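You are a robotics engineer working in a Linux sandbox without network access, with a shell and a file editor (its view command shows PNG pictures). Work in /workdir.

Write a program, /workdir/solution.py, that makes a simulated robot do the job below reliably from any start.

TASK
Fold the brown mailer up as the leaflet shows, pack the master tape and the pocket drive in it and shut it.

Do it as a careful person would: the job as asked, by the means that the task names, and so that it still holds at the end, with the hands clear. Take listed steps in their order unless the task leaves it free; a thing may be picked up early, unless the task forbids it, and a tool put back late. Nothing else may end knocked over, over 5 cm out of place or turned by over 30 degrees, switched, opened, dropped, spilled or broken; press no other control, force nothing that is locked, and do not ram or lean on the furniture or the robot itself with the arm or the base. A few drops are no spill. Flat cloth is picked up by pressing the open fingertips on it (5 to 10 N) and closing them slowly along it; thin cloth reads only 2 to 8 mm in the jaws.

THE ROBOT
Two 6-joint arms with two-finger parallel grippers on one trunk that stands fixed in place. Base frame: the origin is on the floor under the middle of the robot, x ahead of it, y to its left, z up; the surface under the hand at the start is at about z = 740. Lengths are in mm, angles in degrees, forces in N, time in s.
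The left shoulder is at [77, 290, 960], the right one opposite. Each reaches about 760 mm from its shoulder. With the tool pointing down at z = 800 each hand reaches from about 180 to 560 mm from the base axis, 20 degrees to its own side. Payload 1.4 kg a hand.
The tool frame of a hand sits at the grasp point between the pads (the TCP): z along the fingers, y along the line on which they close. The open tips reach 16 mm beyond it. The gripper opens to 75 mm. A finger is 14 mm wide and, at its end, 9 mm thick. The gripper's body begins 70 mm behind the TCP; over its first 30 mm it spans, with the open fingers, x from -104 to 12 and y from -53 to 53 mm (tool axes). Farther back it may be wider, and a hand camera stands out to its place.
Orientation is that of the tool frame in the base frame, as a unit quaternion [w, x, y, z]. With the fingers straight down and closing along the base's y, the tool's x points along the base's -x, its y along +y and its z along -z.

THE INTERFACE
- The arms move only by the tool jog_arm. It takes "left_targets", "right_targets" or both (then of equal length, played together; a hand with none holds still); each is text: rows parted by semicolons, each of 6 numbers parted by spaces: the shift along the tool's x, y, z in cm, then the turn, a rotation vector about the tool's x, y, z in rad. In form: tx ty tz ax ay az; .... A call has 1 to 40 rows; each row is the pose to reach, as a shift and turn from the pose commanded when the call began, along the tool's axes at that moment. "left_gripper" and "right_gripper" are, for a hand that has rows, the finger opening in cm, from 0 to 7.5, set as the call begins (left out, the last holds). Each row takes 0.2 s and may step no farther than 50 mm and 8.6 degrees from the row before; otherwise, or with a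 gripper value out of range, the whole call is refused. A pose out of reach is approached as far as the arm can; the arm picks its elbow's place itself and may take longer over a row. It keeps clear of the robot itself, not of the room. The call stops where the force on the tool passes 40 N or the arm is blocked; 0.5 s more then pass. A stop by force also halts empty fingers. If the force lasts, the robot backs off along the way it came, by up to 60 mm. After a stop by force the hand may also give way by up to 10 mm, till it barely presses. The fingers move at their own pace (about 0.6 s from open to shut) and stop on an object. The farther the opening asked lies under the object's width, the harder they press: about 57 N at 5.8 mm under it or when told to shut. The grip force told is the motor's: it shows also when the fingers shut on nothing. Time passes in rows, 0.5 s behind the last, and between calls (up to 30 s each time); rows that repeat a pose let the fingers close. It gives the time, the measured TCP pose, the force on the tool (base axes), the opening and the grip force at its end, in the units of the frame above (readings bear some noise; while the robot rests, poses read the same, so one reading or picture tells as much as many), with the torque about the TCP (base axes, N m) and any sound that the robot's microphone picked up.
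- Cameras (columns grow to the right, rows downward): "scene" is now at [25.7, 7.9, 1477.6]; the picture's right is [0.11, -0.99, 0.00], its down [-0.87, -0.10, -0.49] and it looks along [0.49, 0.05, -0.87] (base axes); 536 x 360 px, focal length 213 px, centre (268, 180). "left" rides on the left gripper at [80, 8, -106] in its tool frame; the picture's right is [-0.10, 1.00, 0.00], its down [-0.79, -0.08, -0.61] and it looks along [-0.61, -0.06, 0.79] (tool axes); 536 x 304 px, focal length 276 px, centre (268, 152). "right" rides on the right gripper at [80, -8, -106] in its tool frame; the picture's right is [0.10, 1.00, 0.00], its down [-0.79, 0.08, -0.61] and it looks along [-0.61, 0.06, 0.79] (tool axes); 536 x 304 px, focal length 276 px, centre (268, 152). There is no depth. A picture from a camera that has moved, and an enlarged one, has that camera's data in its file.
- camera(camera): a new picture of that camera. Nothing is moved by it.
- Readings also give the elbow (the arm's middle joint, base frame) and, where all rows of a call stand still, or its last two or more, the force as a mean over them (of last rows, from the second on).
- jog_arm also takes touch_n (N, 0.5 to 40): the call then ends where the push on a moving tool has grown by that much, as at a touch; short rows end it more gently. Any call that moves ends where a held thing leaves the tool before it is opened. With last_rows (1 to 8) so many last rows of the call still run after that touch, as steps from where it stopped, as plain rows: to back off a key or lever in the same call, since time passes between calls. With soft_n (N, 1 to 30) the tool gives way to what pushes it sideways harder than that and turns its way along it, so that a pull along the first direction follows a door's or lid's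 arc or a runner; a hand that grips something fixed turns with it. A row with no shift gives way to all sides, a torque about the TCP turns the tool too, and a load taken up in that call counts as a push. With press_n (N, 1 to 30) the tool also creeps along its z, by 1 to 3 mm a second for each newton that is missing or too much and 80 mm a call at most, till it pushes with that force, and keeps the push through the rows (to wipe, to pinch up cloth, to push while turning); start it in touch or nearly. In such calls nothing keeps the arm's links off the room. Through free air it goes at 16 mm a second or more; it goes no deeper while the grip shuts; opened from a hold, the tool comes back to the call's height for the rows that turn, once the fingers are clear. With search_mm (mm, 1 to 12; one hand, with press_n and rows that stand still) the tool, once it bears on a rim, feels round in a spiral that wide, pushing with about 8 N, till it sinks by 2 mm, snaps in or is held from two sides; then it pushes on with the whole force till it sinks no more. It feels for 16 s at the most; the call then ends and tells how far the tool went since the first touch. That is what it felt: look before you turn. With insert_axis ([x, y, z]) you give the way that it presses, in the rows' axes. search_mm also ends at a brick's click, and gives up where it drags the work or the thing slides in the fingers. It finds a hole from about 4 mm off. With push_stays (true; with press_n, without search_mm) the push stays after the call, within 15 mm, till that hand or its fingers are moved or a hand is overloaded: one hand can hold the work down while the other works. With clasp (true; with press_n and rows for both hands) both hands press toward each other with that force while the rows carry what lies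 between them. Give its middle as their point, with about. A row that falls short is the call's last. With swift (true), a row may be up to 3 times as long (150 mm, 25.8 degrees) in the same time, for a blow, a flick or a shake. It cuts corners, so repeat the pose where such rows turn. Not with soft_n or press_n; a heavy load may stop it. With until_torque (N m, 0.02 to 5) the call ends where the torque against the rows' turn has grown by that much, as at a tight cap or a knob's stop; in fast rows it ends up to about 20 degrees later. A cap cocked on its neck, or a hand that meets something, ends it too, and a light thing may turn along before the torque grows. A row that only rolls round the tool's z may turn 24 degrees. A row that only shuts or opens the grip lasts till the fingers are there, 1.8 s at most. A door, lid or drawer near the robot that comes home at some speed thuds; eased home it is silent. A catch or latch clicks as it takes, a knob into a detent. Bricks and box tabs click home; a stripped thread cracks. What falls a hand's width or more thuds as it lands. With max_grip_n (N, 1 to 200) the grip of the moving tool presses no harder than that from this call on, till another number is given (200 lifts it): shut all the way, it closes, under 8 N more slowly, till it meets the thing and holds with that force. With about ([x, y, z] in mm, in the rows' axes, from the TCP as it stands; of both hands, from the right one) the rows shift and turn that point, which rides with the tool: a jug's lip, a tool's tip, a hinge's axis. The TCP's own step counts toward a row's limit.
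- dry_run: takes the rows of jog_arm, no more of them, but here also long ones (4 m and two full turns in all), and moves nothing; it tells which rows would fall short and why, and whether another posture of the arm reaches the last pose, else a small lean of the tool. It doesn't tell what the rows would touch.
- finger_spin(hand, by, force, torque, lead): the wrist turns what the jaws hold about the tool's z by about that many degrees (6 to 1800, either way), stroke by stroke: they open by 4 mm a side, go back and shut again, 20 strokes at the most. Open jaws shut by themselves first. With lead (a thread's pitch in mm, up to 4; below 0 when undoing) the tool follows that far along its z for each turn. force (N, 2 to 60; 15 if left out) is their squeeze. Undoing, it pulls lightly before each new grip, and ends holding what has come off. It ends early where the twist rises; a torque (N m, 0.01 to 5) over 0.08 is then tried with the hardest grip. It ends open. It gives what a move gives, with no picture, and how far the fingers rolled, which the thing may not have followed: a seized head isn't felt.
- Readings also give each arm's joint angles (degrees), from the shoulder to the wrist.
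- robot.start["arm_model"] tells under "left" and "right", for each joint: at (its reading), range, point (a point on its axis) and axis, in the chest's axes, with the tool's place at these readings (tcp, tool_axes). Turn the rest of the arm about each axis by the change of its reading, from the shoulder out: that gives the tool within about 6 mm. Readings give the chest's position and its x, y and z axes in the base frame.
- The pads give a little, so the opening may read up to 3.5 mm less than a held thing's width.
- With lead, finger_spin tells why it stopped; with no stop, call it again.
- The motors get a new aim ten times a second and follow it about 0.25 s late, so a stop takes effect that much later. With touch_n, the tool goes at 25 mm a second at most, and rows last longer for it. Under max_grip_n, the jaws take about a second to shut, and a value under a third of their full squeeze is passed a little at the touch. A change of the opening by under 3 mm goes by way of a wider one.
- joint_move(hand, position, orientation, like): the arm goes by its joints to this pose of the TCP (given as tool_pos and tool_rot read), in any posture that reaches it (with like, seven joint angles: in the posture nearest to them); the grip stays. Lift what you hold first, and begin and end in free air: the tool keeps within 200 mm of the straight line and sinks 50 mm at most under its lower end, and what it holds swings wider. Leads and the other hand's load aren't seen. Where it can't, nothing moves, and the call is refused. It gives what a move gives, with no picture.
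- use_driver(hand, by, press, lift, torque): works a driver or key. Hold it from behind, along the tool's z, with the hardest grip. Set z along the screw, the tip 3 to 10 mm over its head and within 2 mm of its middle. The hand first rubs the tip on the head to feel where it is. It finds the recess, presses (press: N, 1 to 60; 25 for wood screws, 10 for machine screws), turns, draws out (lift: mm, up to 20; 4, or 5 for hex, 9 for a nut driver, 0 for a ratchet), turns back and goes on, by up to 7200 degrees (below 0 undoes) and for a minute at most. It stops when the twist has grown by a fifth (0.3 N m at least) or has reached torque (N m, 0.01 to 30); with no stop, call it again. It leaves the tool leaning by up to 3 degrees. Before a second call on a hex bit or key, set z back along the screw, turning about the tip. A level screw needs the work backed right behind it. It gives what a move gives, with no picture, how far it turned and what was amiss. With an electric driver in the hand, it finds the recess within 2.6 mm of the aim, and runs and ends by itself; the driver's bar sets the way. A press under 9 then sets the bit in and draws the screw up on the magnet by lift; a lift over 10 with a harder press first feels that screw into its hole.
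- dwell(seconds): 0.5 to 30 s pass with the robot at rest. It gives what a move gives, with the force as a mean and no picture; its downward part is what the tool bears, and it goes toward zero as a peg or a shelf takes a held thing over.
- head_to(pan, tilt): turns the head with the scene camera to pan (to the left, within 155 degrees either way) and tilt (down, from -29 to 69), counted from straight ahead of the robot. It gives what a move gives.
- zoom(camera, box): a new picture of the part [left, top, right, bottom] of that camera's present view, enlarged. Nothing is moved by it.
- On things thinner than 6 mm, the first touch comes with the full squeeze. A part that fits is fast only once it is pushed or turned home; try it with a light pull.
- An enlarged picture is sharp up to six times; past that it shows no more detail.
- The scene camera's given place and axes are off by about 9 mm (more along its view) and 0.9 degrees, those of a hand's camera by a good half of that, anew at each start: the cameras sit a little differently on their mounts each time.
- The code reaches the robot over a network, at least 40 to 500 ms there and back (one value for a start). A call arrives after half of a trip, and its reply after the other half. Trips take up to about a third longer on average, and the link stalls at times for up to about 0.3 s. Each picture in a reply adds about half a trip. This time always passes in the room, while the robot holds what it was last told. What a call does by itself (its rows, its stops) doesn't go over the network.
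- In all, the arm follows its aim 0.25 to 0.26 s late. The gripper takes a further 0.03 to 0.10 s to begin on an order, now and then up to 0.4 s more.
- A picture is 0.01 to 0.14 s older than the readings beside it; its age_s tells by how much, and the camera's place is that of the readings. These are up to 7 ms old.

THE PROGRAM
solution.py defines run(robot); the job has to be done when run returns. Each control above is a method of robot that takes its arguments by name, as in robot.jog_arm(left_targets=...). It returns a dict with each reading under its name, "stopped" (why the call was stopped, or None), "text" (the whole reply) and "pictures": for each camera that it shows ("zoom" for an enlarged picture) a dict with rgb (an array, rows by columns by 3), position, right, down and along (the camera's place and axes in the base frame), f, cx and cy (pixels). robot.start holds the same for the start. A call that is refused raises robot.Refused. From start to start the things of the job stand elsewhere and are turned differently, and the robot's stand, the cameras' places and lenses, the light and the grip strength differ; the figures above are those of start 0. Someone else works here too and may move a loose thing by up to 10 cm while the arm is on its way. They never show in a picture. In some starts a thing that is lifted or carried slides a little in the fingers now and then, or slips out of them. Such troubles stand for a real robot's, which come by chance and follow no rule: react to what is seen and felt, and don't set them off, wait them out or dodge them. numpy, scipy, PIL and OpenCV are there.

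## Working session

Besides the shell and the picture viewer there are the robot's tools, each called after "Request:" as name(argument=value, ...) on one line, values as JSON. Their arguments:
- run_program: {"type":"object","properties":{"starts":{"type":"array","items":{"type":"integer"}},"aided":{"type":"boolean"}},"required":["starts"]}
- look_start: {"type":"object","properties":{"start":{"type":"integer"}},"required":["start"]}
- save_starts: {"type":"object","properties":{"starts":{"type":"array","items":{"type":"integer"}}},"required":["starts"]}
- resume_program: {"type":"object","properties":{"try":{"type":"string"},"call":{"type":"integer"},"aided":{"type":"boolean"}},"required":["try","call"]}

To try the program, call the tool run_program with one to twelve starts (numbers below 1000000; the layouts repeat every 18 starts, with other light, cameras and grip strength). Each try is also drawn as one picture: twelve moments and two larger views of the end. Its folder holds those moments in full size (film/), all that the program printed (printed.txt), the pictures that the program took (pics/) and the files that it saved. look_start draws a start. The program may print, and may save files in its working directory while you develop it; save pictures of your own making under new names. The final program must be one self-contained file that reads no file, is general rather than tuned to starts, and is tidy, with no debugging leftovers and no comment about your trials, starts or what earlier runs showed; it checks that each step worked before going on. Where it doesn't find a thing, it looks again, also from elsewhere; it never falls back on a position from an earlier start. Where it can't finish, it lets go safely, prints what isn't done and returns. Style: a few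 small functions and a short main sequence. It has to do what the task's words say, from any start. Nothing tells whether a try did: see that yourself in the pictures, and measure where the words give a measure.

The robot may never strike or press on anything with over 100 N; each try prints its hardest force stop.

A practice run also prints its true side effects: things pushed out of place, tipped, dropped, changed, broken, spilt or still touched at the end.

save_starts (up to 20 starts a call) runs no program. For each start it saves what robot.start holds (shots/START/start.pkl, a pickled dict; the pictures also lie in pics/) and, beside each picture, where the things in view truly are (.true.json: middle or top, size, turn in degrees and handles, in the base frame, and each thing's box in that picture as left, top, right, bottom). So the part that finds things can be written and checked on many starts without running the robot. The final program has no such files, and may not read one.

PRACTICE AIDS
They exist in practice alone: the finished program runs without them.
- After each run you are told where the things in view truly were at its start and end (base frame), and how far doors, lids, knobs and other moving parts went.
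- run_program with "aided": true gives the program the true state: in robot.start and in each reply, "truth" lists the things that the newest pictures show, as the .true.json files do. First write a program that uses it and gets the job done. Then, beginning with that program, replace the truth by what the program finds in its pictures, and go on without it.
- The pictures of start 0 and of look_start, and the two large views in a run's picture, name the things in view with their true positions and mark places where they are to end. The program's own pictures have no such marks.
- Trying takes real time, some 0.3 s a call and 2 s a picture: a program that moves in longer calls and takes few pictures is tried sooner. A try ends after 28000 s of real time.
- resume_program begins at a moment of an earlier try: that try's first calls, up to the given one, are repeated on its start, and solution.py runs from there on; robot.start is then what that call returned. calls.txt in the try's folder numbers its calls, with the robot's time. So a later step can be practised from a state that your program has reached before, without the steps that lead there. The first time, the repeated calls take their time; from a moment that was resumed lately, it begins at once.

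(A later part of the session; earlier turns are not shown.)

View /workdir/pics/s.png

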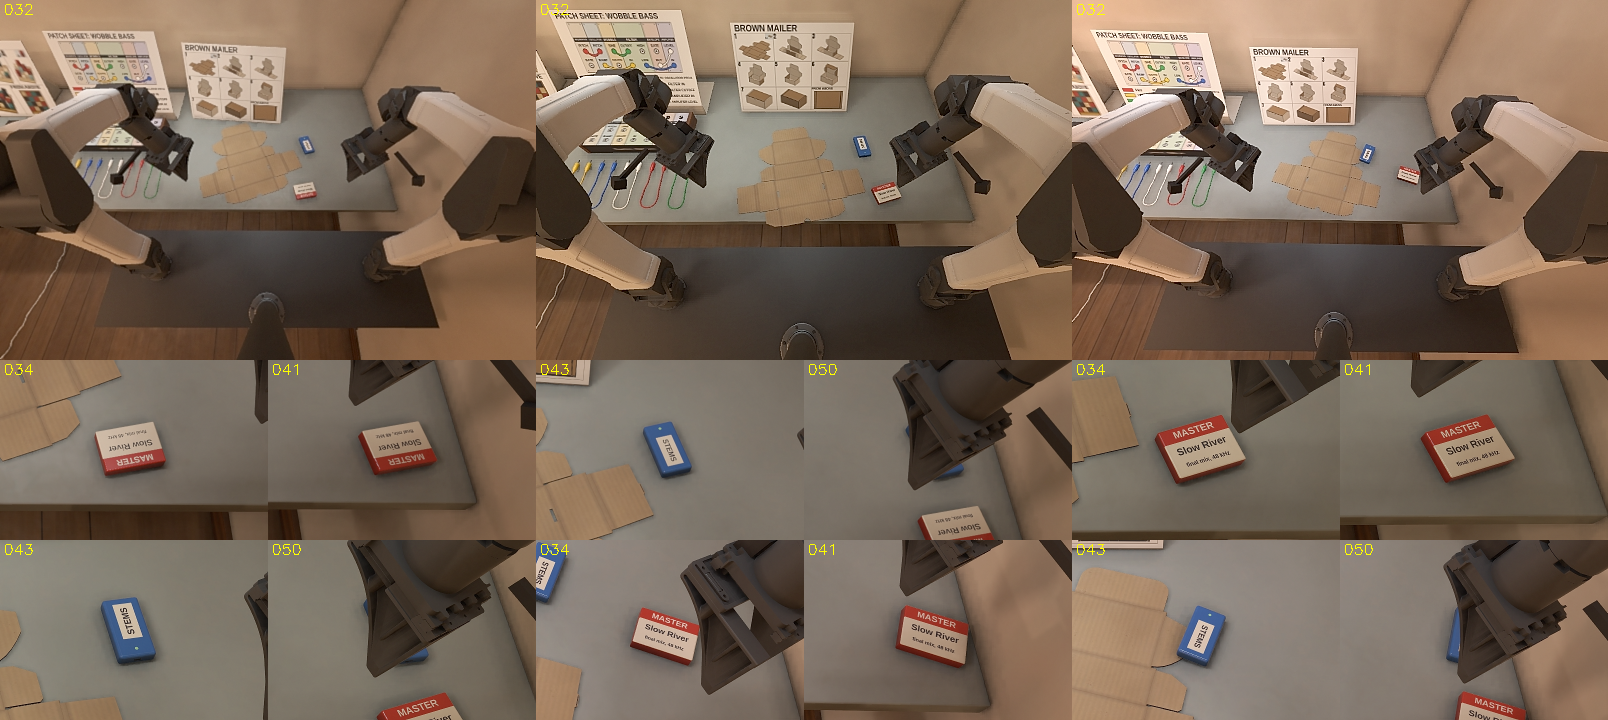

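```bash
cd /workdir; ls; wc -l src/*.py
```

```text
dev
loc
pics
runs
shots
solution.py
src
start0
  246 src/a_core.py
   92 src/b_model.py
  163 src/c_see.py
  214 src/m_job.py
   61 src/o_items.py
   69 src/o_place.py
  227 src/p_fold.py
  111 src/x_dev.py
 1183 total
```

```bash
cd /workdir; cat src/a_core.py src/b_model.py
```

```text
"""Fold the brown mailer, pack the master tape and the pocket drive, and shut it.

Lengths are in mm, angles in degrees and forces in N. The mailer's frame has its origin on the table
under the middle of its floor, X along its length, Y toward the lid and Z up. A side is +1 (right) or -1.
"""
import cv2
import numpy as np
from scipy.spatial.transform import Rotation

X, Y, Z = np.eye(3)
NAME = {1: 'right', -1: 'left'}
STIFFNESS = np.array([80, 80, 80, 10, 10, 10.])  # of the joints, N m per rad
FLEX = .055  # a loaded link gives way by this share of its joint's trail, and the readings don't show it
CUBE = np.mgrid[-1:2:2, -1:2:2, -1:2:2].reshape(3, -1).T
JOINTS = [0, 1, 3, 4, 5, 6]  # the third of the seven readings is no real joint
TIP = 16.  # the fingertips lie this far beyond the TCP


class Failed(Exception):
    """A step did not work and can't be put right."""


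def vec(*values):
    return np.array(values, float)


def turn(axis, degrees=None):
    """The rotation about an axis, or the one given by a rotation vector in rad."""
    axis = np.asarray(axis, float)
    return cv2.Rodrigues(axis if degrees is None else axis * np.radians(degrees))[0]


def rotvec(R):
    return Rotation.from_matrix(R).as_rotvec()


def wrap(degrees):
    return (degrees + 180) % 360 - 180


def sin(degrees):
    return np.sin(np.radians(degrees))


def cos(degrees):
    return np.cos(np.radians(degrees))


def hand(side, out=0, near=0, roll=0):
    """A hand pointing down with its camera toward the mailer's front, then rolled (camera outward)
    and leant outward and toward the front."""
    lean = turn(np.radians([near, side * out, 0]))
    return lean @ turn(Z, side * roll) @ np.array([-Y, -X, -Z]).T


class Frame:
    """A place and a rotation."""

    def __init__(self, p=(0, 0, 0), R=np.eye(3)):
        self.p, self.R = np.array(p, float), np.array(R, float)

    def __call__(self, points):
        return np.asarray(points, float) @ self.R.T + self.p

    def __matmul__(self, other):
        return Frame(self(other.p), self.R @ other.R)

    def inverse(self):
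        return Frame(-self.R.T @ self.p, self.R.T)

    def toward(self, other, share):
        return Frame(self.p + (other.p - self.p) * share, self.R @ turn(rotvec(self.R.T @ other.R) * share))

    def gap(self, other):
        return np.linalg.norm(self.p - other.p), np.degrees(np.linalg.norm(rotvec(self.R.T @ other.R)))

    @property
    def yaw(self):
        return np.degrees(np.arctan2(self.R[1, 0], self.R[0, 0]))


class Arm:
    """One arm's kinematics. Its poses are those of the point between the fingertips."""

    def __init__(self, side, reading, model):
        self.side, self.name = side, NAME[side]
        chest = Frame(reading['chest position'], np.array(reading['chest axes']).T)
        self.at = np.radians(model['at'])[JOINTS]
        self.limits = np.radians(model['range'])[JOINTS].T
        self.points = chest(model['point'])[JOINTS]
        axes = (np.array(model['axis']) @ chest.R.T)[JOINTS]
        self.axes = axes / np.linalg.norm(axes, axis=1)[:, None]
        tool = Rotation.from_matrix(np.array(model['tool_axes']).T).as_matrix()
        self.home = chest @ Frame(model['tcp'], tool) @ Frame(TIP * Z)
        self.offset = np.zeros(6)  # from the joints' readings to their true angles
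        self.shift = np.zeros(3)  # from where the arm is told to stand to where it does
        self.mount = Frame()  # from where the hand's camera is told to sit to where it does
        self.read(reading)
        self.settle()

    def read(self, reading):
        w, x, y, z = reading[self.name + '_tool_rot']
        self.pose = Frame(reading[self.name + '_tool_pos'], Rotation.from_quat([x, y, z, w]).as_matrix()) @ Frame(TIP * Z)
        self.q = self.solve(self.pose, np.radians(reading[self.name + '_joint angles'])[JOINTS])[0]
        self.opening = reading[self.name + '_opening']

    def settle(self):
        """Takes the present pose as what the motors were last told."""
        self.sent = self.pose
        self.aim, self.push = self.true_pose(), np.zeros(3)

    def links(self, q):
        """The pose at these joint angles, and a point and the axis of each joint."""
        link, points, axes = Frame(), [], []
        for point, axis, angle in zip(self.points, self.axes, q - self.at):
            points.append(link(point))
            axes.append(link.R @ axis)
            R = turn(axis * angle)
            link = link @ Frame(point - R @ point, R)
        return link @ self.home, np.array(points), np.array(axes)

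    def forward(self, q):
        """The pose and the Jacobian at these joint angles."""
        pose, points, axes = self.links(q)
        return pose, np.vstack([np.cross(axes, pose.p - points).T, axes.T])

    def solve(self, pose, q):
        """The joint angles near q for a pose, and by how much they miss it."""
        weight = vec(1, 1, 1, 200, 200, 200)
        for _ in range(40):
            now, J = self.forward(q)
            miss = weight * np.r_[pose.p - now.p, rotvec(pose.R @ now.R.T)]
            if np.linalg.norm(miss) < .05:
                break
            J = J * weight[:, None]
            step = np.linalg.solve(J.T @ J + 25 * np.eye(6), J.T @ miss)
            q = np.clip(q + step * min(1, .5 / np.abs(step).max()), *self.limits)
        return q, np.linalg.norm(miss)

    def loaded(self, pose, push, q):
        """What to tell the soft joints so that they push with a force at a true pose."""
        q, miss = self.solve(Frame(-self.shift) @ pose, q)
        trail = self.forward(q)[1][:3].T @ push / 1000 / STIFFNESS
        return self.links(q - self.offset + (1 + FLEX) * trail)[0], q, miss

    def trail(self):
        return self.solve(self.sent, self.q)[0] - self.q

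    def force(self):
        """The force with which the fingertips push, from how far the joints trail."""
        weight = vec(1, 1, 1, 6, 6, 6)
        lever = self.forward(self.q)[1][:3].T * weight[:, None] / 1000
        return np.linalg.lstsq(lever, STIFFNESS * self.trail() * weight, rcond=None)[0]

    def true_pose(self):
        return Frame(self.shift) @ self.links(self.q + self.offset - FLEX * self.trail())[0]

    def fingers(self):
        """Points whose hulls cover the fingers and the palm."""
        pose = self.true_pose()
        corners = (7, -6, 8), (7, 8, 8), (-12, -6, 6), (-12, 8, 6), (16, -6, -75), (16, 32, -75), (-70, -6, -60), (-70, 32, -60)
        return [pose([(x, side * (self.opening / 2 + y), z) for x, y, z in corners]) for side in NAME] \
            + [pose((-45, 0, -88) + CUBE * (60, 75, 12))]

    def parts(self):
        """Points whose hulls cover the whole arm."""
        pose, joints = self.true_pose(), self.links(self.q + self.offset)[1] + self.shift
        rods = [(joints[1], joints[2], 48), (joints[2], joints[3], 40), (joints[3], joints[4], 48),
                (joints[4], pose((-44, 0, -120)), 36), (pose((0, 0, -135)), pose((85, 0, -128)), 18)]
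        return self.fingers() + [np.r_[a + CUBE * radius, b + CUBE * radius] for a, b, radius in rods]


def at(point, R, push=(0, 0, 0)):
    """A waypoint: where the fingertips go, how the hand stands and with what force it pushes."""
    return Frame(point, R), np.array(push, float)


class Hands:
    """Moves both arms along waypoints."""

    def __init__(self, robot):
        self.robot = robot
        self.arm = {side: Arm(side, robot.start, robot.start['arm_model'][name]) for side, name in NAME.items()}
        self.clicks = 0
        self.lost = True  # whether the motors' aim may differ from what they were last told

    def note(self, reply):
        if 'left_tool_pos' in reply:
            for arm in self.arm.values():
                arm.read(reply)
        self.clicks += 'click' in reply['text']
        return reply

    def plan(self, arm, way, frame, speed):
        """Rows (told pose, meant pose, force) through the waypoints."""
        rows, q, last, last_push, told = [], arm.q, arm.aim, arm.push, arm.sent
        for pose, push in way:
            pose, push = frame @ pose, frame.R @ push
            shift, angle = last.gap(pose)
            count = max(shift / (speed / 5), angle / 6.5, np.linalg.norm(push - last_push) / 5, .1)
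            for share in np.linspace(0, 1, int(np.ceil(count)) + 1)[1:]:
                meant, force = last.toward(pose, share), last_push + (push - last_push) * share
                before, (target, q, miss) = q, arm.loaded(meant, force, q)
                self.check(arm, q, miss)
                shift, angle = told.gap(target)
                parts = int(max(shift / 42, angle / 8, np.abs(q - before).max() / .16)) + 1
                rows += [(told.toward(target, (i + 1) / parts), meant, force) for i in range(parts)]
                told = target
            last, last_push = pose, push
        return rows

    def check(self, arm, q, miss):
        if miss > 25:
            raise Failed('a pose is out of reach of the %s hand' % arm.name)

    def move(self, ways, frame=Frame(), speed=100, grip=None, **options):
        """Takes the hands through their waypoints together."""
        rows = {side: self.plan(self.arm[side], way, frame, speed) for side, way in ways.items()}
        count = max(len(r) for r in rows.values())
        rows = {side: [r[i * len(r) // count] for i in range(count)] for side, r in rows.items()}
        for first in range(0, count, 40):
            call = dict(options)
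            for side in rows:
                arm = self.arm[side]
                steps = [(arm.sent @ Frame(-TIP * Z)).inverse() @ row[0] @ Frame(-TIP * Z) for row in rows[side][first:first + 40]]
                call[arm.name + '_targets'] = '; '.join('%.3f %.3f %.3f %.5f %.5f %.5f' % (*s.p / 10, *rotvec(s.R)) for s in steps)
                if grip is not None:
                    call[arm.name + '_gripper'] = float(np.clip(grip, 0, 75)) / 10
            reply = self.note(self.robot.jog_arm(**call))
            if reply['stopped'] or 'as far as the arm can' in reply['text']:
                self.lost = True
                for arm in self.arm.values():
                    arm.settle()
                raise Failed('a move was cut short')
            for side in rows:
                arm = self.arm[side]
                arm.sent, arm.aim, arm.push = rows[side][first:first + 40][-1]

    def recover(self):
        """Tells both arms anew where to be, in the base frame. They must be in free air."""
        for arm in self.arm.values() if self.lost else ():
            tcp = arm.sent @ Frame(-TIP * Z)
            x, y, z, w = Rotation.from_matrix(tcp.R).as_quat().tolist()
            like = np.insert(np.degrees(arm.q), 2, 0).tolist()
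            self.note(self.robot.joint_move(hand=arm.name, position=tcp.p.tolist(), orientation=[w, x, y, z], like=like))
        self.lost = False


def flip(points, sx=1, sy=1):
    return [(x * sx, y * sy) for x, y in points]


def whole(half):
    return half + flip(half, -1)[::-1]


def blank():
    """Each panel of the mailer: its parent, a point of its crease, the crease's axis and its flat outline."""
    ear = [(80, 55), (123, 55), (127, 59), (127, 94), (102, 109), (80, 110.4)]
    wing = [(72, 115), (79, 116), (90, 120.5), (99, 126.5), (107, 134), (116, 145), (124, 157), (124, 187.5), (72, 205.5)]
    notch = [(11 * cos(a), 11 * sin(a) - 112.3) for a in (0, 30, 60, 90)]
    panels = {'floor': (None, (0, 0), X, whole([(80, -51.5), (83.3, -51.5), (83.3, 51.5), (80, 51.5)])),
              'front wall': ('floor', (0, -51.5), -X, whole([(80, -51.5), (80, -112.3)] + notch)),
              'back wall': ('floor', (0, 51.5), X, whole([(80, 51.5), (80, 112.3)])),
              'lid': ('back wall', (0, 112.3), X, whole([(72, 112.3), (72, 212.3)])),
              'tuck flap': ('lid', (0, 212.3), X, whole([(67.5, 212.3), (67.5, 251), (65.5, 259), (60, 265), (52, 267)]))}
    for side, name in NAME.items():
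        for part, parent, outline in (
                ('front ear', 'front wall', flip(ear, 1, -1)), ('back ear', 'back wall', ear), ('lid wing', 'lid', wing),
                ('outer wall', 'floor', [(83.3, -51.5), (89, -53), (144.3, -53), (144.3, 53), (89, 53), (83.3, 51.5)]),
                ('wall top', name + ' outer wall', [(144.3, -49), (151.1, -49), (151.1, 49), (144.3, 49)]),
                ('inner wall', name + ' wall top', [(151.1, -49), (209.5, -45.5), (209.5, 45.5), (151.1, 49)])):
            panels[name + ' ' + part] = (parent, (side * outline[0][0], 0), -side * Y, flip(outline, side))
    return panels


PANELS = blank()
SLOTS = [flip([(74, -11), (78.5, -11), (78.5, 11), (74, 11)], side) for side in NAME]
GRID = vec(220, 120)  # the flat blank is drawn in half millimetres from this far left and in front of the origin


def draw_blank():
    labels = np.full((800, 880), -1, np.int16)
    for label, outline in [*enumerate(p[3] for p in PANELS.values()), *((-1, slot) for slot in SLOTS)]:
        cv2.fillPoly(labels, [np.int32((outline + GRID) * 32)], label, shift=4)
    return labels


LABELS = draw_blank()


def panel_at(flat):
    """The number of the panel at each point of the flat blank, or -1."""
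    u, v = np.clip(np.nan_to_num((flat[..., :2] + GRID) * 2 + .5), 0, (879, 799)).astype(int).T
    return LABELS[v, u].T


def along_outline(outline, step):
    """Points along an outline, with their outward normals."""
    outline = np.array(outline, float)
    outline = outline if cv2.contourArea(np.float32(outline), True) > 0 else outline[::-1]
    for a, b in zip(outline, np.roll(outline, -1, axis=0)):
        length = np.linalg.norm(b - a)
        count = round(length / step)
        for i in range(count):
            yield vec(*(a + (b - a) * (i + .5) / count), 0), vec(b[1] - a[1], a[0] - b[0], 0) / length


def panel_edges():
    """Points round the panels: their panels, places, outward normals and the panels beyond them (-1 at a cut edge)."""
    edges = [(i, p, n, panel_at(p + 1.2 * n)) for i, panel in enumerate(PANELS.values()) for p, n in along_outline(panel[3], 4)]
    edges += [(0, p, -n, -1) for slot in SLOTS for p, n in along_outline(slot, 2.2)]
    return [np.array(column) for column in zip(*edges)]


EDGE_PANEL, EDGE_POINT, EDGE_NORMAL, EDGE_BEYOND = panel_edges()
CUT = EDGE_BEYOND < 0


def panel_frames(angle):
    """For each panel, the frame that takes its flat middle plane to its place in the folded mailer."""
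    frames = {None: Frame(1.5 * Z)}
    for name, (parent, point, axis, _) in PANELS.items():
        R, point = turn(axis, angle.get(name, 0)), vec(*point, 0)
        frames[name] = frames[parent] @ Frame(point - R @ point, R)
    return {name: frames[name] for name in PANELS}


def hidden(points, eye, frames):
    """Which of the points a panel hides from the eye."""
    behind = np.zeros(len(points), bool)
    for label, frame in enumerate(frames):
        start, end = frame.inverse()(eye), frame.inverse()(points)
        for height in (-1.2, 1.2):
            share = (start[2] - height) / (start[2] - end[:, 2] + 1e-9)
            behind |= (share > 0) & (share < 1) & (panel_at(start + share[:, None] * (end - start)) == label) \
                & ((1 - share) * np.linalg.norm(end - start, axis=1) > 1.5)
    return behind
```

```bash
cd /workdir; cat src/c_see.py src/m_job.py
```

```text
class Picture:
    """A camera's picture and the camera's place as it is told."""

    def __init__(self, data):
        self.rgb = np.float32(data['rgb'])
        axes = np.array([data['right'], data['down'], data['along']], float).T
        self.camera = Frame(data['position'], Rotation.from_matrix(axes).as_matrix())
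        self.f, self.centre = data['f'], vec(data['cx'], data['cy']) - .5
        self.free = np.ones(self.rgb.shape[:2], np.float32)  # 0 where the robot is in the way
        self.slopes = {}
        self.brown = np.log((self.rgb[..., 0] + 10) / (self.rgb[..., 2] + 10))  # low on the table, highest on upright card
        self.light = np.log(self.rgb.mean(axis=2) + 10)

    def project(self, points):
        """The pixels of points that are given in the camera's frame."""
        return self.centre + self.f * points[..., :2] / np.maximum(points[..., 2:], 10)

    def seen(self, frames):
        return [self.camera.inverse() @ frame for frame in frames]

    def block(self, hulls):
        """Marks what lies behind these parts of the robot as hidden."""
        for points in map(self.camera.inverse(), hulls):
            if points[:, 2].min() > 15:
                cv2.fillConvexPoly(self.free, cv2.convexHull(np.int32(self.project(points))), 0)

    def on_plane(self, pixels, height):
        """Where the rays through these pixels meet a level plane."""
        rays = np.insert((pixels - self.centre) / self.f, 2, 1, axis=-1) @ self.camera.R.T
        return self.camera.p + rays * (height - self.camera.p[2]) / rays[..., 2:]

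    def contrast(self, pixels, normals, blur):
        """How strongly the card's brown, or else its brightness, falls off at the pixels, along the normals."""
        if blur not in self.slopes:
            smooth = cv2.GaussianBlur(np.dstack([self.brown, KL * self.light]), (0, 0), blur)
            self.slopes[blur] = [cv2.Sobel(smooth, -1, *order) * self.free[..., None] * blur / 3.2 for order in ((1, 0), (0, 1))]
        dx, dy = (sample(slope, pixels) for slope in self.slopes[blur])
        across, along = -dx * normals[..., :1] - dy * normals[..., 1:], dx * normals[..., 1:] - dy * normals[..., :1]
        return np.tanh(np.maximum(across - KA * np.abs(along), 0).max(axis=-1) / KS)


KL, KA, KS = .3, .7, .25


def sample(image, pixels):
    flat = np.float32(pixels).reshape(len(pixels), -1, 2)
    return cv2.remap(image, flat, None, cv2.INTER_LINEAR).reshape(pixels.shape[:-1] + image.shape[2:])


def nudge(values):
    """The frame for a shift in mm and a turn in degrees."""
    return Frame(values[:3], turn(np.radians(values[3:6])))


class Edges:
    """The points on the mailer's edges that a camera should see. The frames take the panels into the camera's frame."""

    def __init__(self, picture, frames):
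        self.picture = picture
        eyes = np.array([frame.inverse().p for frame in frames])[EDGE_PANEL] - EDGE_POINT
        face, rim = 1.5 * np.sign(eyes[:, 2:]) * Z, CUT & ((eyes * EDGE_NORMAL).sum(axis=1) > 0)
        self.panel, self.point = EDGE_PANEL, EDGE_POINT + np.where(rim[:, None], -face, face)
        points = self.place(frames)
        pixels = picture.project(points)
        along, out = (picture.project(self.place(frames, step)) - pixels for step in (np.cross(EDGE_NORMAL, Z), EDGE_NORMAL))
        self.normal = along[:, ::-1] * (1, -1) / (np.linalg.norm(along, axis=1)[:, None] + 1e-9)
        self.normal *= np.sign((self.normal * out).sum(axis=1))[:, None]
        axes = np.array([picture.camera.R @ frame.R[:, 2] for frame in frames])
        own, other = axes[EDGE_PANEL], axes[EDGE_BEYOND]
        outline = (other * (points @ picture.camera.R.T)).sum(axis=1) * face[:, 2] > 0
        crease = ((own * other).sum(axis=1) < .8) & (outline | (np.abs(own[:, 2]) < np.abs(other[:, 2]) - .3))
        self.keep((CUT | crease) & (points[:, 2] > 40) & (sample(picture.free, pixels) > .5) & ~hidden(points, np.zeros(3), frames)
                  & (np.linalg.norm(along, axis=1) * points[:, 2] > .35 * picture.f))

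    def keep(self, chosen):
        self.panel, self.point, self.normal = self.panel[chosen], self.point[chosen], self.normal[chosen]

    def place(self, frames, step=0):
        R, p = np.array([f.R for f in frames]), np.array([f.p for f in frames])
        return np.einsum('nij,nj->ni', R[self.panel], self.point + step) + p[self.panel]

    def pixels(self, frames):
        return self.picture.project(self.place(frames))

    def score(self, frames, shifts, blur):
        """For each point and each shift of it in the picture, how well it lies on an edge."""
        return self.picture.contrast(self.pixels(frames)[:, None] + shifts, self.normal[:, None], blur)

    def match(self, frames, reach):
        """Looks for the edges in the picture, across their run."""
        steps = np.linspace(-reach, reach, 49)
        score = self.score(frames, steps[:, None] * self.normal[:, None], max(.8, reach / 8))
        best = (score * (1 - .4 * (steps / reach) ** 2)).argmax(axis=1)
        self.found = self.pixels(frames) + steps[best, None] * self.normal
        self.weight = score[np.arange(len(best)), best] * (np.abs(steps[best]) < reach)

    def misses(self, frames):
        return ((self.pixels(frames) - self.found) * self.normal).sum(axis=1) * self.weight


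def adjust(misses, values, spread, tolerance, trust=None):
    """Robust least squares, where each value is thought to lie within its spread of zero."""
    for _ in range(5):
        miss = misses(values)
        J = np.array([(misses(values + step) - miss) / .01 for step in np.eye(len(values)) * .01]).T
        weight = .3 / (1 + (miss / tolerance) ** 2) ** 2 / (trust or tolerance) ** 2
        values = values - np.linalg.solve(J.T * weight @ J + np.diag(spread ** -2.), J.T * weight @ miss + values / spread ** 2)
    return values


def fit(picture, frames_for, values, spread, reaches):
    """Changes the values till the model lies on the picture's edges. Gives them, and the edges."""
    for reach in reaches:
        edges = Edges(picture, frames_for(values))
        if len(edges.panel) < 20:
            raise Failed('the mailer is out of sight')
        edges.match(frames_for(values), reach)
        values = adjust(lambda v: edges.misses(frames_for(v)), values, spread, reach / 3)
    return values, edges


def aim_camera(picture, frames, reach=44):
    """The turn of the camera, in degrees, that roughly lays the model on the picture."""
    shifts = np.mgrid[-reach:reach + 1:2, -reach:reach + 1:2].reshape(2, -1).T
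    best = (-1, None)
    for roll in range(-6, 7, 2):
        rolled = [Frame(R=turn(Z, roll)) @ frame for frame in frames]
        score = Edges(picture, rolled).score(rolled, shifts, 3).sum(axis=0)
        u, v = np.degrees(shifts[score.argmax()] / picture.f) * .85
        best = max(best, (score.max(), (-v, u, roll)))
    return best[1]


def find_blank(picture, table):
    """The frame of the flat blank, from a search of the whole table."""
    grid = np.mgrid[50:800:4, -450:550:4].transpose(1, 2, 0)
    pixels = picture.project(picture.camera.inverse()(np.insert(grid, 2, table + 3, axis=2)))
    smooth = cv2.GaussianBlur(sample(picture.brown, pixels), (0, 0), 1.2)
    free = cv2.erode(sample(picture.free, pixels), np.ones((5, 5)))
    slope = np.array([cv2.Sobel(smooth, -1, *order) * free for order in ((0, 1), (1, 0))])
    slope /= np.linalg.norm(slope, axis=0) + .2
    best = (-np.inf,)
    for yaw in range(0, 360, 3):
        kernel = np.zeros((2, 141, 141), np.float32)
        rows, columns, _ = np.int32(EDGE_POINT[CUT] @ turn(Z, yaw).T / 4 + 70.5).T
        for axis in (0, 1):
            np.add.at(kernel[axis], (rows, columns), -EDGE_NORMAL[CUT] @ turn(Z, yaw)[axis])
        score = sum(cv2.filter2D(slope[axis], -1, kernel[axis], borderType=cv2.BORDER_CONSTANT) for axis in (0, 1))
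        best = max(best, (score.max(), *grid.reshape(-1, 2)[score.argmax()], yaw))
    return Frame((*best[1:3], table), turn(Z, best[3]))


def find_fingertips(pictures, guesses):
    """The pixels of the fingertips: the top of what is dark in all the pictures, near each guess."""
    bright = np.max([p.rgb.sum(axis=2) / np.median(p.rgb.sum(axis=2)) for p in pictures], axis=0)
    tips = []
    for u, v in np.int32(guesses) - 28:
        window = cv2.resize(bright[v:v + 56, u:u + 56], None, fx=4, fy=4)
        rows, columns = np.nonzero(window < np.percentile(window, (3, 70)).mean())
        tips.append((u + (columns[rows <= rows.min() + 6].mean() + .5) / 4 - .5, v + rows.min() / 4 - .5))
    return np.array(tips)


SHOULDER_PLATE = vec(100, 0, 850) + CUBE * (78, 400, 3)


class Job:
    """The robot, and what it knows of the mailer."""

    def __init__(self, robot):
        self.robot = robot
        self.hands = Hands(robot)
        self.box = Frame((380, 0, 740), turn(Z, -90))
        self.angle = dict.fromkeys(list(PANELS)[1:], 0.)
        self.items = {}  # the frame under the middle of each item
        self.gripping = set()  # the hands that grip the mailer
        self.scene = None  # the latest whole picture of the scene camera
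        self.scene_mount = Frame()  # from where that camera is told to sit to where it does
        self.views = {side: [] for side in NAME}  # the hands' views of the flat blank

    def go(self, side, *way, **options):
        return self.hands.move({side: way}, self.box, **options)

    def both(self, ways, **options):
        return self.hands.move(ways, self.box, **options)

    def now(self, side):
        return self.box.inverse() @ self.hands.arm[side].true_pose()

    def scene_picture(self, around=None):
        """A picture of the whole scene, or one enlarged to show these points."""
        if around is None:
            picture = self.scene = Picture(self.hands.note(self.robot.camera(camera='scene'))['pictures']['scene'])
        else:
            pixels, size = self.scene.project(self.scene.camera.inverse()(around)), vec(536, 360)
            half = size * np.clip(((pixels.max(axis=0) - pixels.min(axis=0)) / size).max(), 1 / 6, 1) / 2
            middle = np.clip((pixels.max(axis=0) + pixels.min(axis=0)) / 2, half, size - half)
            reply = self.robot.zoom(camera='scene', box=np.r_[middle - half, middle + half].tolist())
            picture = Picture(self.hands.note(reply)['pictures']['zoom'])
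        picture.camera = picture.camera @ self.scene_mount
        picture.block([SHOULDER_PLATE, *self.hands.arm[1].parts(), *self.hands.arm[-1].parts()])
        return picture

    def hand_picture(self, side):
        arm = self.hands.arm[side]
        picture = Picture(self.hands.note(self.robot.camera(camera=arm.name))['pictures'][arm.name])
        picture.camera = arm.true_pose() @ arm.pose.inverse() @ picture.camera @ arm.mount
        picture.block(arm.fingers() + self.hands.arm[-side].parts())
        return picture

    def panels(self, box=None, angle=None):
        return [(box or self.box) @ frame for frame in panel_frames(angle or self.angle).values()]

    def close_up(self, margin=25, changes=({},)):
        """An enlarged picture of the mailer, wide enough for it with each of these changes of its angles."""
        points = [frame(np.insert(panel[3], 2, 0, axis=1)) for change in changes
                  for frame, panel in zip(self.panels(angle={**self.angle, **change}), PANELS.values())]
        return self.scene_picture((np.concatenate(points)[:, None] + CUBE * (margin, margin, 0)).reshape(-1, 3))


def shifted(box, values):
    """The mailer's frame after a slide and a turn on the table."""
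    return box @ Frame((values[0], values[1], 0), turn(Z, values[2]))


def look_for_blank(job):
    """Finds the flat blank anywhere on the table, and gives the close-up of it."""
    job.box = find_blank(job.scene_picture(), job.box.p[2])
    picture = job.close_up()
    values, edges = fit(picture, lambda v: picture.seen(job.panels(shifted(job.box, v))), np.zeros(3), vec(20, 20, 5), (14, 8, 4, 2))
    job.box = shifted(job.box, values)
    if (edges.weight > .25).mean() < .4:
        raise Failed('the flat mailer is not to be seen')
    return picture


VIEWS = [((40, -20, 130), 15, 0, 0), ((20, 0, 80), 35, 0, 0), ((40, -20, 90), 25, 0, 75), ((70, -60, 90), 0, 25, 30), ((90, -70, 80), 0, -12, -15)]


def view_blank(job, side):
    """Notes where a hand's camera truly is, by its picture of the flat blank."""
    arm, picture = job.hands.arm[side], job.hand_picture(side)
    frames = picture.seen(job.panels())
    try:
        values = vec(0, 0, 0, *aim_camera(picture, frames))
        values, edges = fit(picture, lambda v: [nudge(v) @ f for f in frames], values, vec(15, 15, 15, 5, 5, 5), (20, 14, 10, 6, 3, 2))
    except Failed:
        return
    told = arm.true_pose().inverse() @ picture.camera @ arm.mount.inverse()
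    found = (edges.weight > .25)
    say('view', side, len(found), found.mean().round(2), values)
    if found.sum() > 70 and found.mean() > .55:
        job.views[side].append((picture, arm.q - FLEX * arm.trail(), told, job.box.inverse() @ picture.camera @ nudge(values).inverse()))


def calibrate(job):
    """Finds the errors of both arms' joints and of all three cameras' mounts from the views of the blank."""
    apex = vec(4.7, 39.9, 0) * [(1, 1, 1), (1, -1, 1)]
    tips = {}
    for side, views in job.views.items():
        if len(views) < 3:
            raise Failed('the %s hand does not see the mailer' % NAME[side])
        picture, _, told, _ = views[0]
        tips[side] = find_fingertips([view[0] for view in views], picture.project(told.inverse()(apex)))

    def misses(values):
        box, rows = shifted(Frame(values[3] * Z) @ job.box, values), []
        for side, own in zip(NAME, values[4:].reshape(2, -1)):
            offset, mount, shift = np.split(own, (6, 12))
            for picture, q, told, seen in job.views[side]:
                hand_by_eye = box @ seen @ (told @ nudge(mount)).inverse()
                gap = (Frame(shift) @ job.hands.arm[side].links(q + np.radians(offset))[0]).inverse() @ hand_by_eye
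                rows += [gap.p, 3 * np.degrees(rotvec(gap.R))]
            rows += list(2 * (picture.project((told @ nudge(mount)).inverse()(apex)) - tips[side]))
        return np.concatenate(rows)

    values, spread = np.zeros(34), np.r_[15, 15, 1.5, 2, [.6, .5, .6, 3, 2, 2, 4, 4, 6, .35, .35, .35, 12, 12, 5] * 2]
    for tolerance in (30, 8, 3):
        values = adjust(misses, values, spread, tolerance, .6)
    say('calibrated', values, 'rms', np.sqrt(np.mean(misses(values) ** 2)).round(2))
    for side, own in zip(NAME, values[4:].reshape(2, -1)):
        arm = job.hands.arm[side]
        arm.offset, arm.mount, arm.shift = np.radians(own[:6]), nudge(own[6:12]), own[12:]
        arm.aim = arm.true_pose()
    return shifted(Frame(values[3] * Z) @ job.box, values)


def learn_errors(job):
    """Shows the flat blank to both hands' cameras, and sets the arms and the scene camera right by it."""
    before = job.box
    stand = Frame(np.clip(job.box(MIDDLE), (320, -60, 0), (400, 110, 2000)), turn(Z, -90))
    job.views = {side: [] for side in NAME}
    for side in NAME:
        for point, *stance in VIEWS:
            job.hands.move({side: [at(vec(*point) * (side, 1, 1), hand(side, *stance))] * 3}, stand, speed=200, grip=75)
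            view_blank(job, side)
        make_way(job, side)
    picture = look_for_blank(job)
    if before.gap(job.box)[0] > 3:
        return False
    frames, true_box = picture.seen(job.panels()), calibrate(job)
    edges = Edges(picture, frames)
    edges.match(frames, 2)
    job.box = true_box
    frames = picture.seen(job.panels())
    values = np.zeros(6)
    for tolerance in (30, 5, 1):
        values = adjust(lambda v: edges.misses([nudge(v) @ f for f in frames]), values, vec(7, 7, 10, .7, .7, .7), tolerance)
    job.scene_mount = job.scene_mount @ nudge(values).inverse()
    say('scene', values)
    return True


def make_way(job, *sides):
    """Takes hands out of the scene camera's sight of the table."""
    job.hands.move({side: [at((side * 270, -70, 190), hand(side, out=20, roll=30))] for side in sides},
                   Frame((380, 0, job.box.p[2]), turn(Z, -90)), speed=220)
    job.hands.recover()


def family(names):
    """The numbers of these panels and of all that hang on them."""
    names = set(names)
    for name, panel in PANELS.items():
        if panel[0] in names:
            names.add(name)
    return [i for i, name in enumerate(PANELS) if name in names]


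def search_place(job, picture, unsure, reach):
    """Slides and turns the model on the table till the panels whose angles are known lie on the picture."""
    slides = np.mgrid[-reach:reach + 1:4, -reach:reach + 1:4].reshape(2, -1).T
    best = (-1,)
    for yaw in np.arange(-(reach // 8), reach // 8 + 1) * 3:
        frames = [picture.seen(job.panels(shifted(job.box, (*slide, yaw)))) for slide in ((0, 0), (1, 0), (0, 1))]
        edges = Edges(picture, frames[0])
        edges.keep(~np.isin(edges.panel, family(unsure)))
        drift = np.stack([edges.pixels(f) - edges.pixels(frames[0]) for f in frames[1:]], axis=1)
        score = edges.score(frames[0], slides @ drift, 2.5).sum(axis=0)
        best = max(best, (score.max(), *slides[score.argmax()], yaw))
    job.box = shifted(job.box, best[1:])


def search_angle(job, picture, name, angles, unsure):
    """Tries the angles for one crease and keeps the one that suits the picture best."""
    def merit(angle):
        frames = picture.seen(job.panels(angle={**job.angle, name: angle}))
        edges = Edges(picture, frames)
        edges.keep(~np.isin(edges.panel, family(unsure)))
        return (edges.score(frames, np.linspace(-2, 2, 3)[:, None] * edges.normal[:, None], 1.2).max(axis=1) - .15).sum()
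    job.angle[name] = max(angles, key=merit)


def look(job, unsure=None, reach=24):
    """Measures the mailer's place and all its angles. Unsure gives a range for those that may have changed much."""
    unsure = unsure or {}
    picture = job.close_up(reach + 20, [{name: ends[i] for name, ends in unsure.items()} for i in (0, 1)])
    measure(job, picture, unsure, reach)
    looked(job, picture)
    if job.fit < .45 and reach < 100:
        look(job, unsure, 112)


def measure(job, picture, unsure, reach):
    search_place(job, picture, unsure, reach)
    for i, (name, (low, high)) in enumerate(unsure.items()):
        search_angle(job, picture, name, np.arange(low, high + 1, 2 if name == 'back wall' else 4), list(unsure)[i + 1:])
    names, start = list(job.angle), vec(*job.angle.values())

    def frames_for(values):
        return picture.seen(job.panels(shifted(job.box, values), dict(zip(names, start + values[3:]))))
    spread = np.r_[4, 4, 2, np.where(np.abs(start) > 3, 5., 1.5)]
    values, edges = fit(picture, frames_for, np.zeros(len(spread)), spread, (8, 5, 3))
    job.box, job.angle = shifted(job.box, values), dict(zip(names, start + values[3:]))
    job.fit = (edges.weight > .25).mean()
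```

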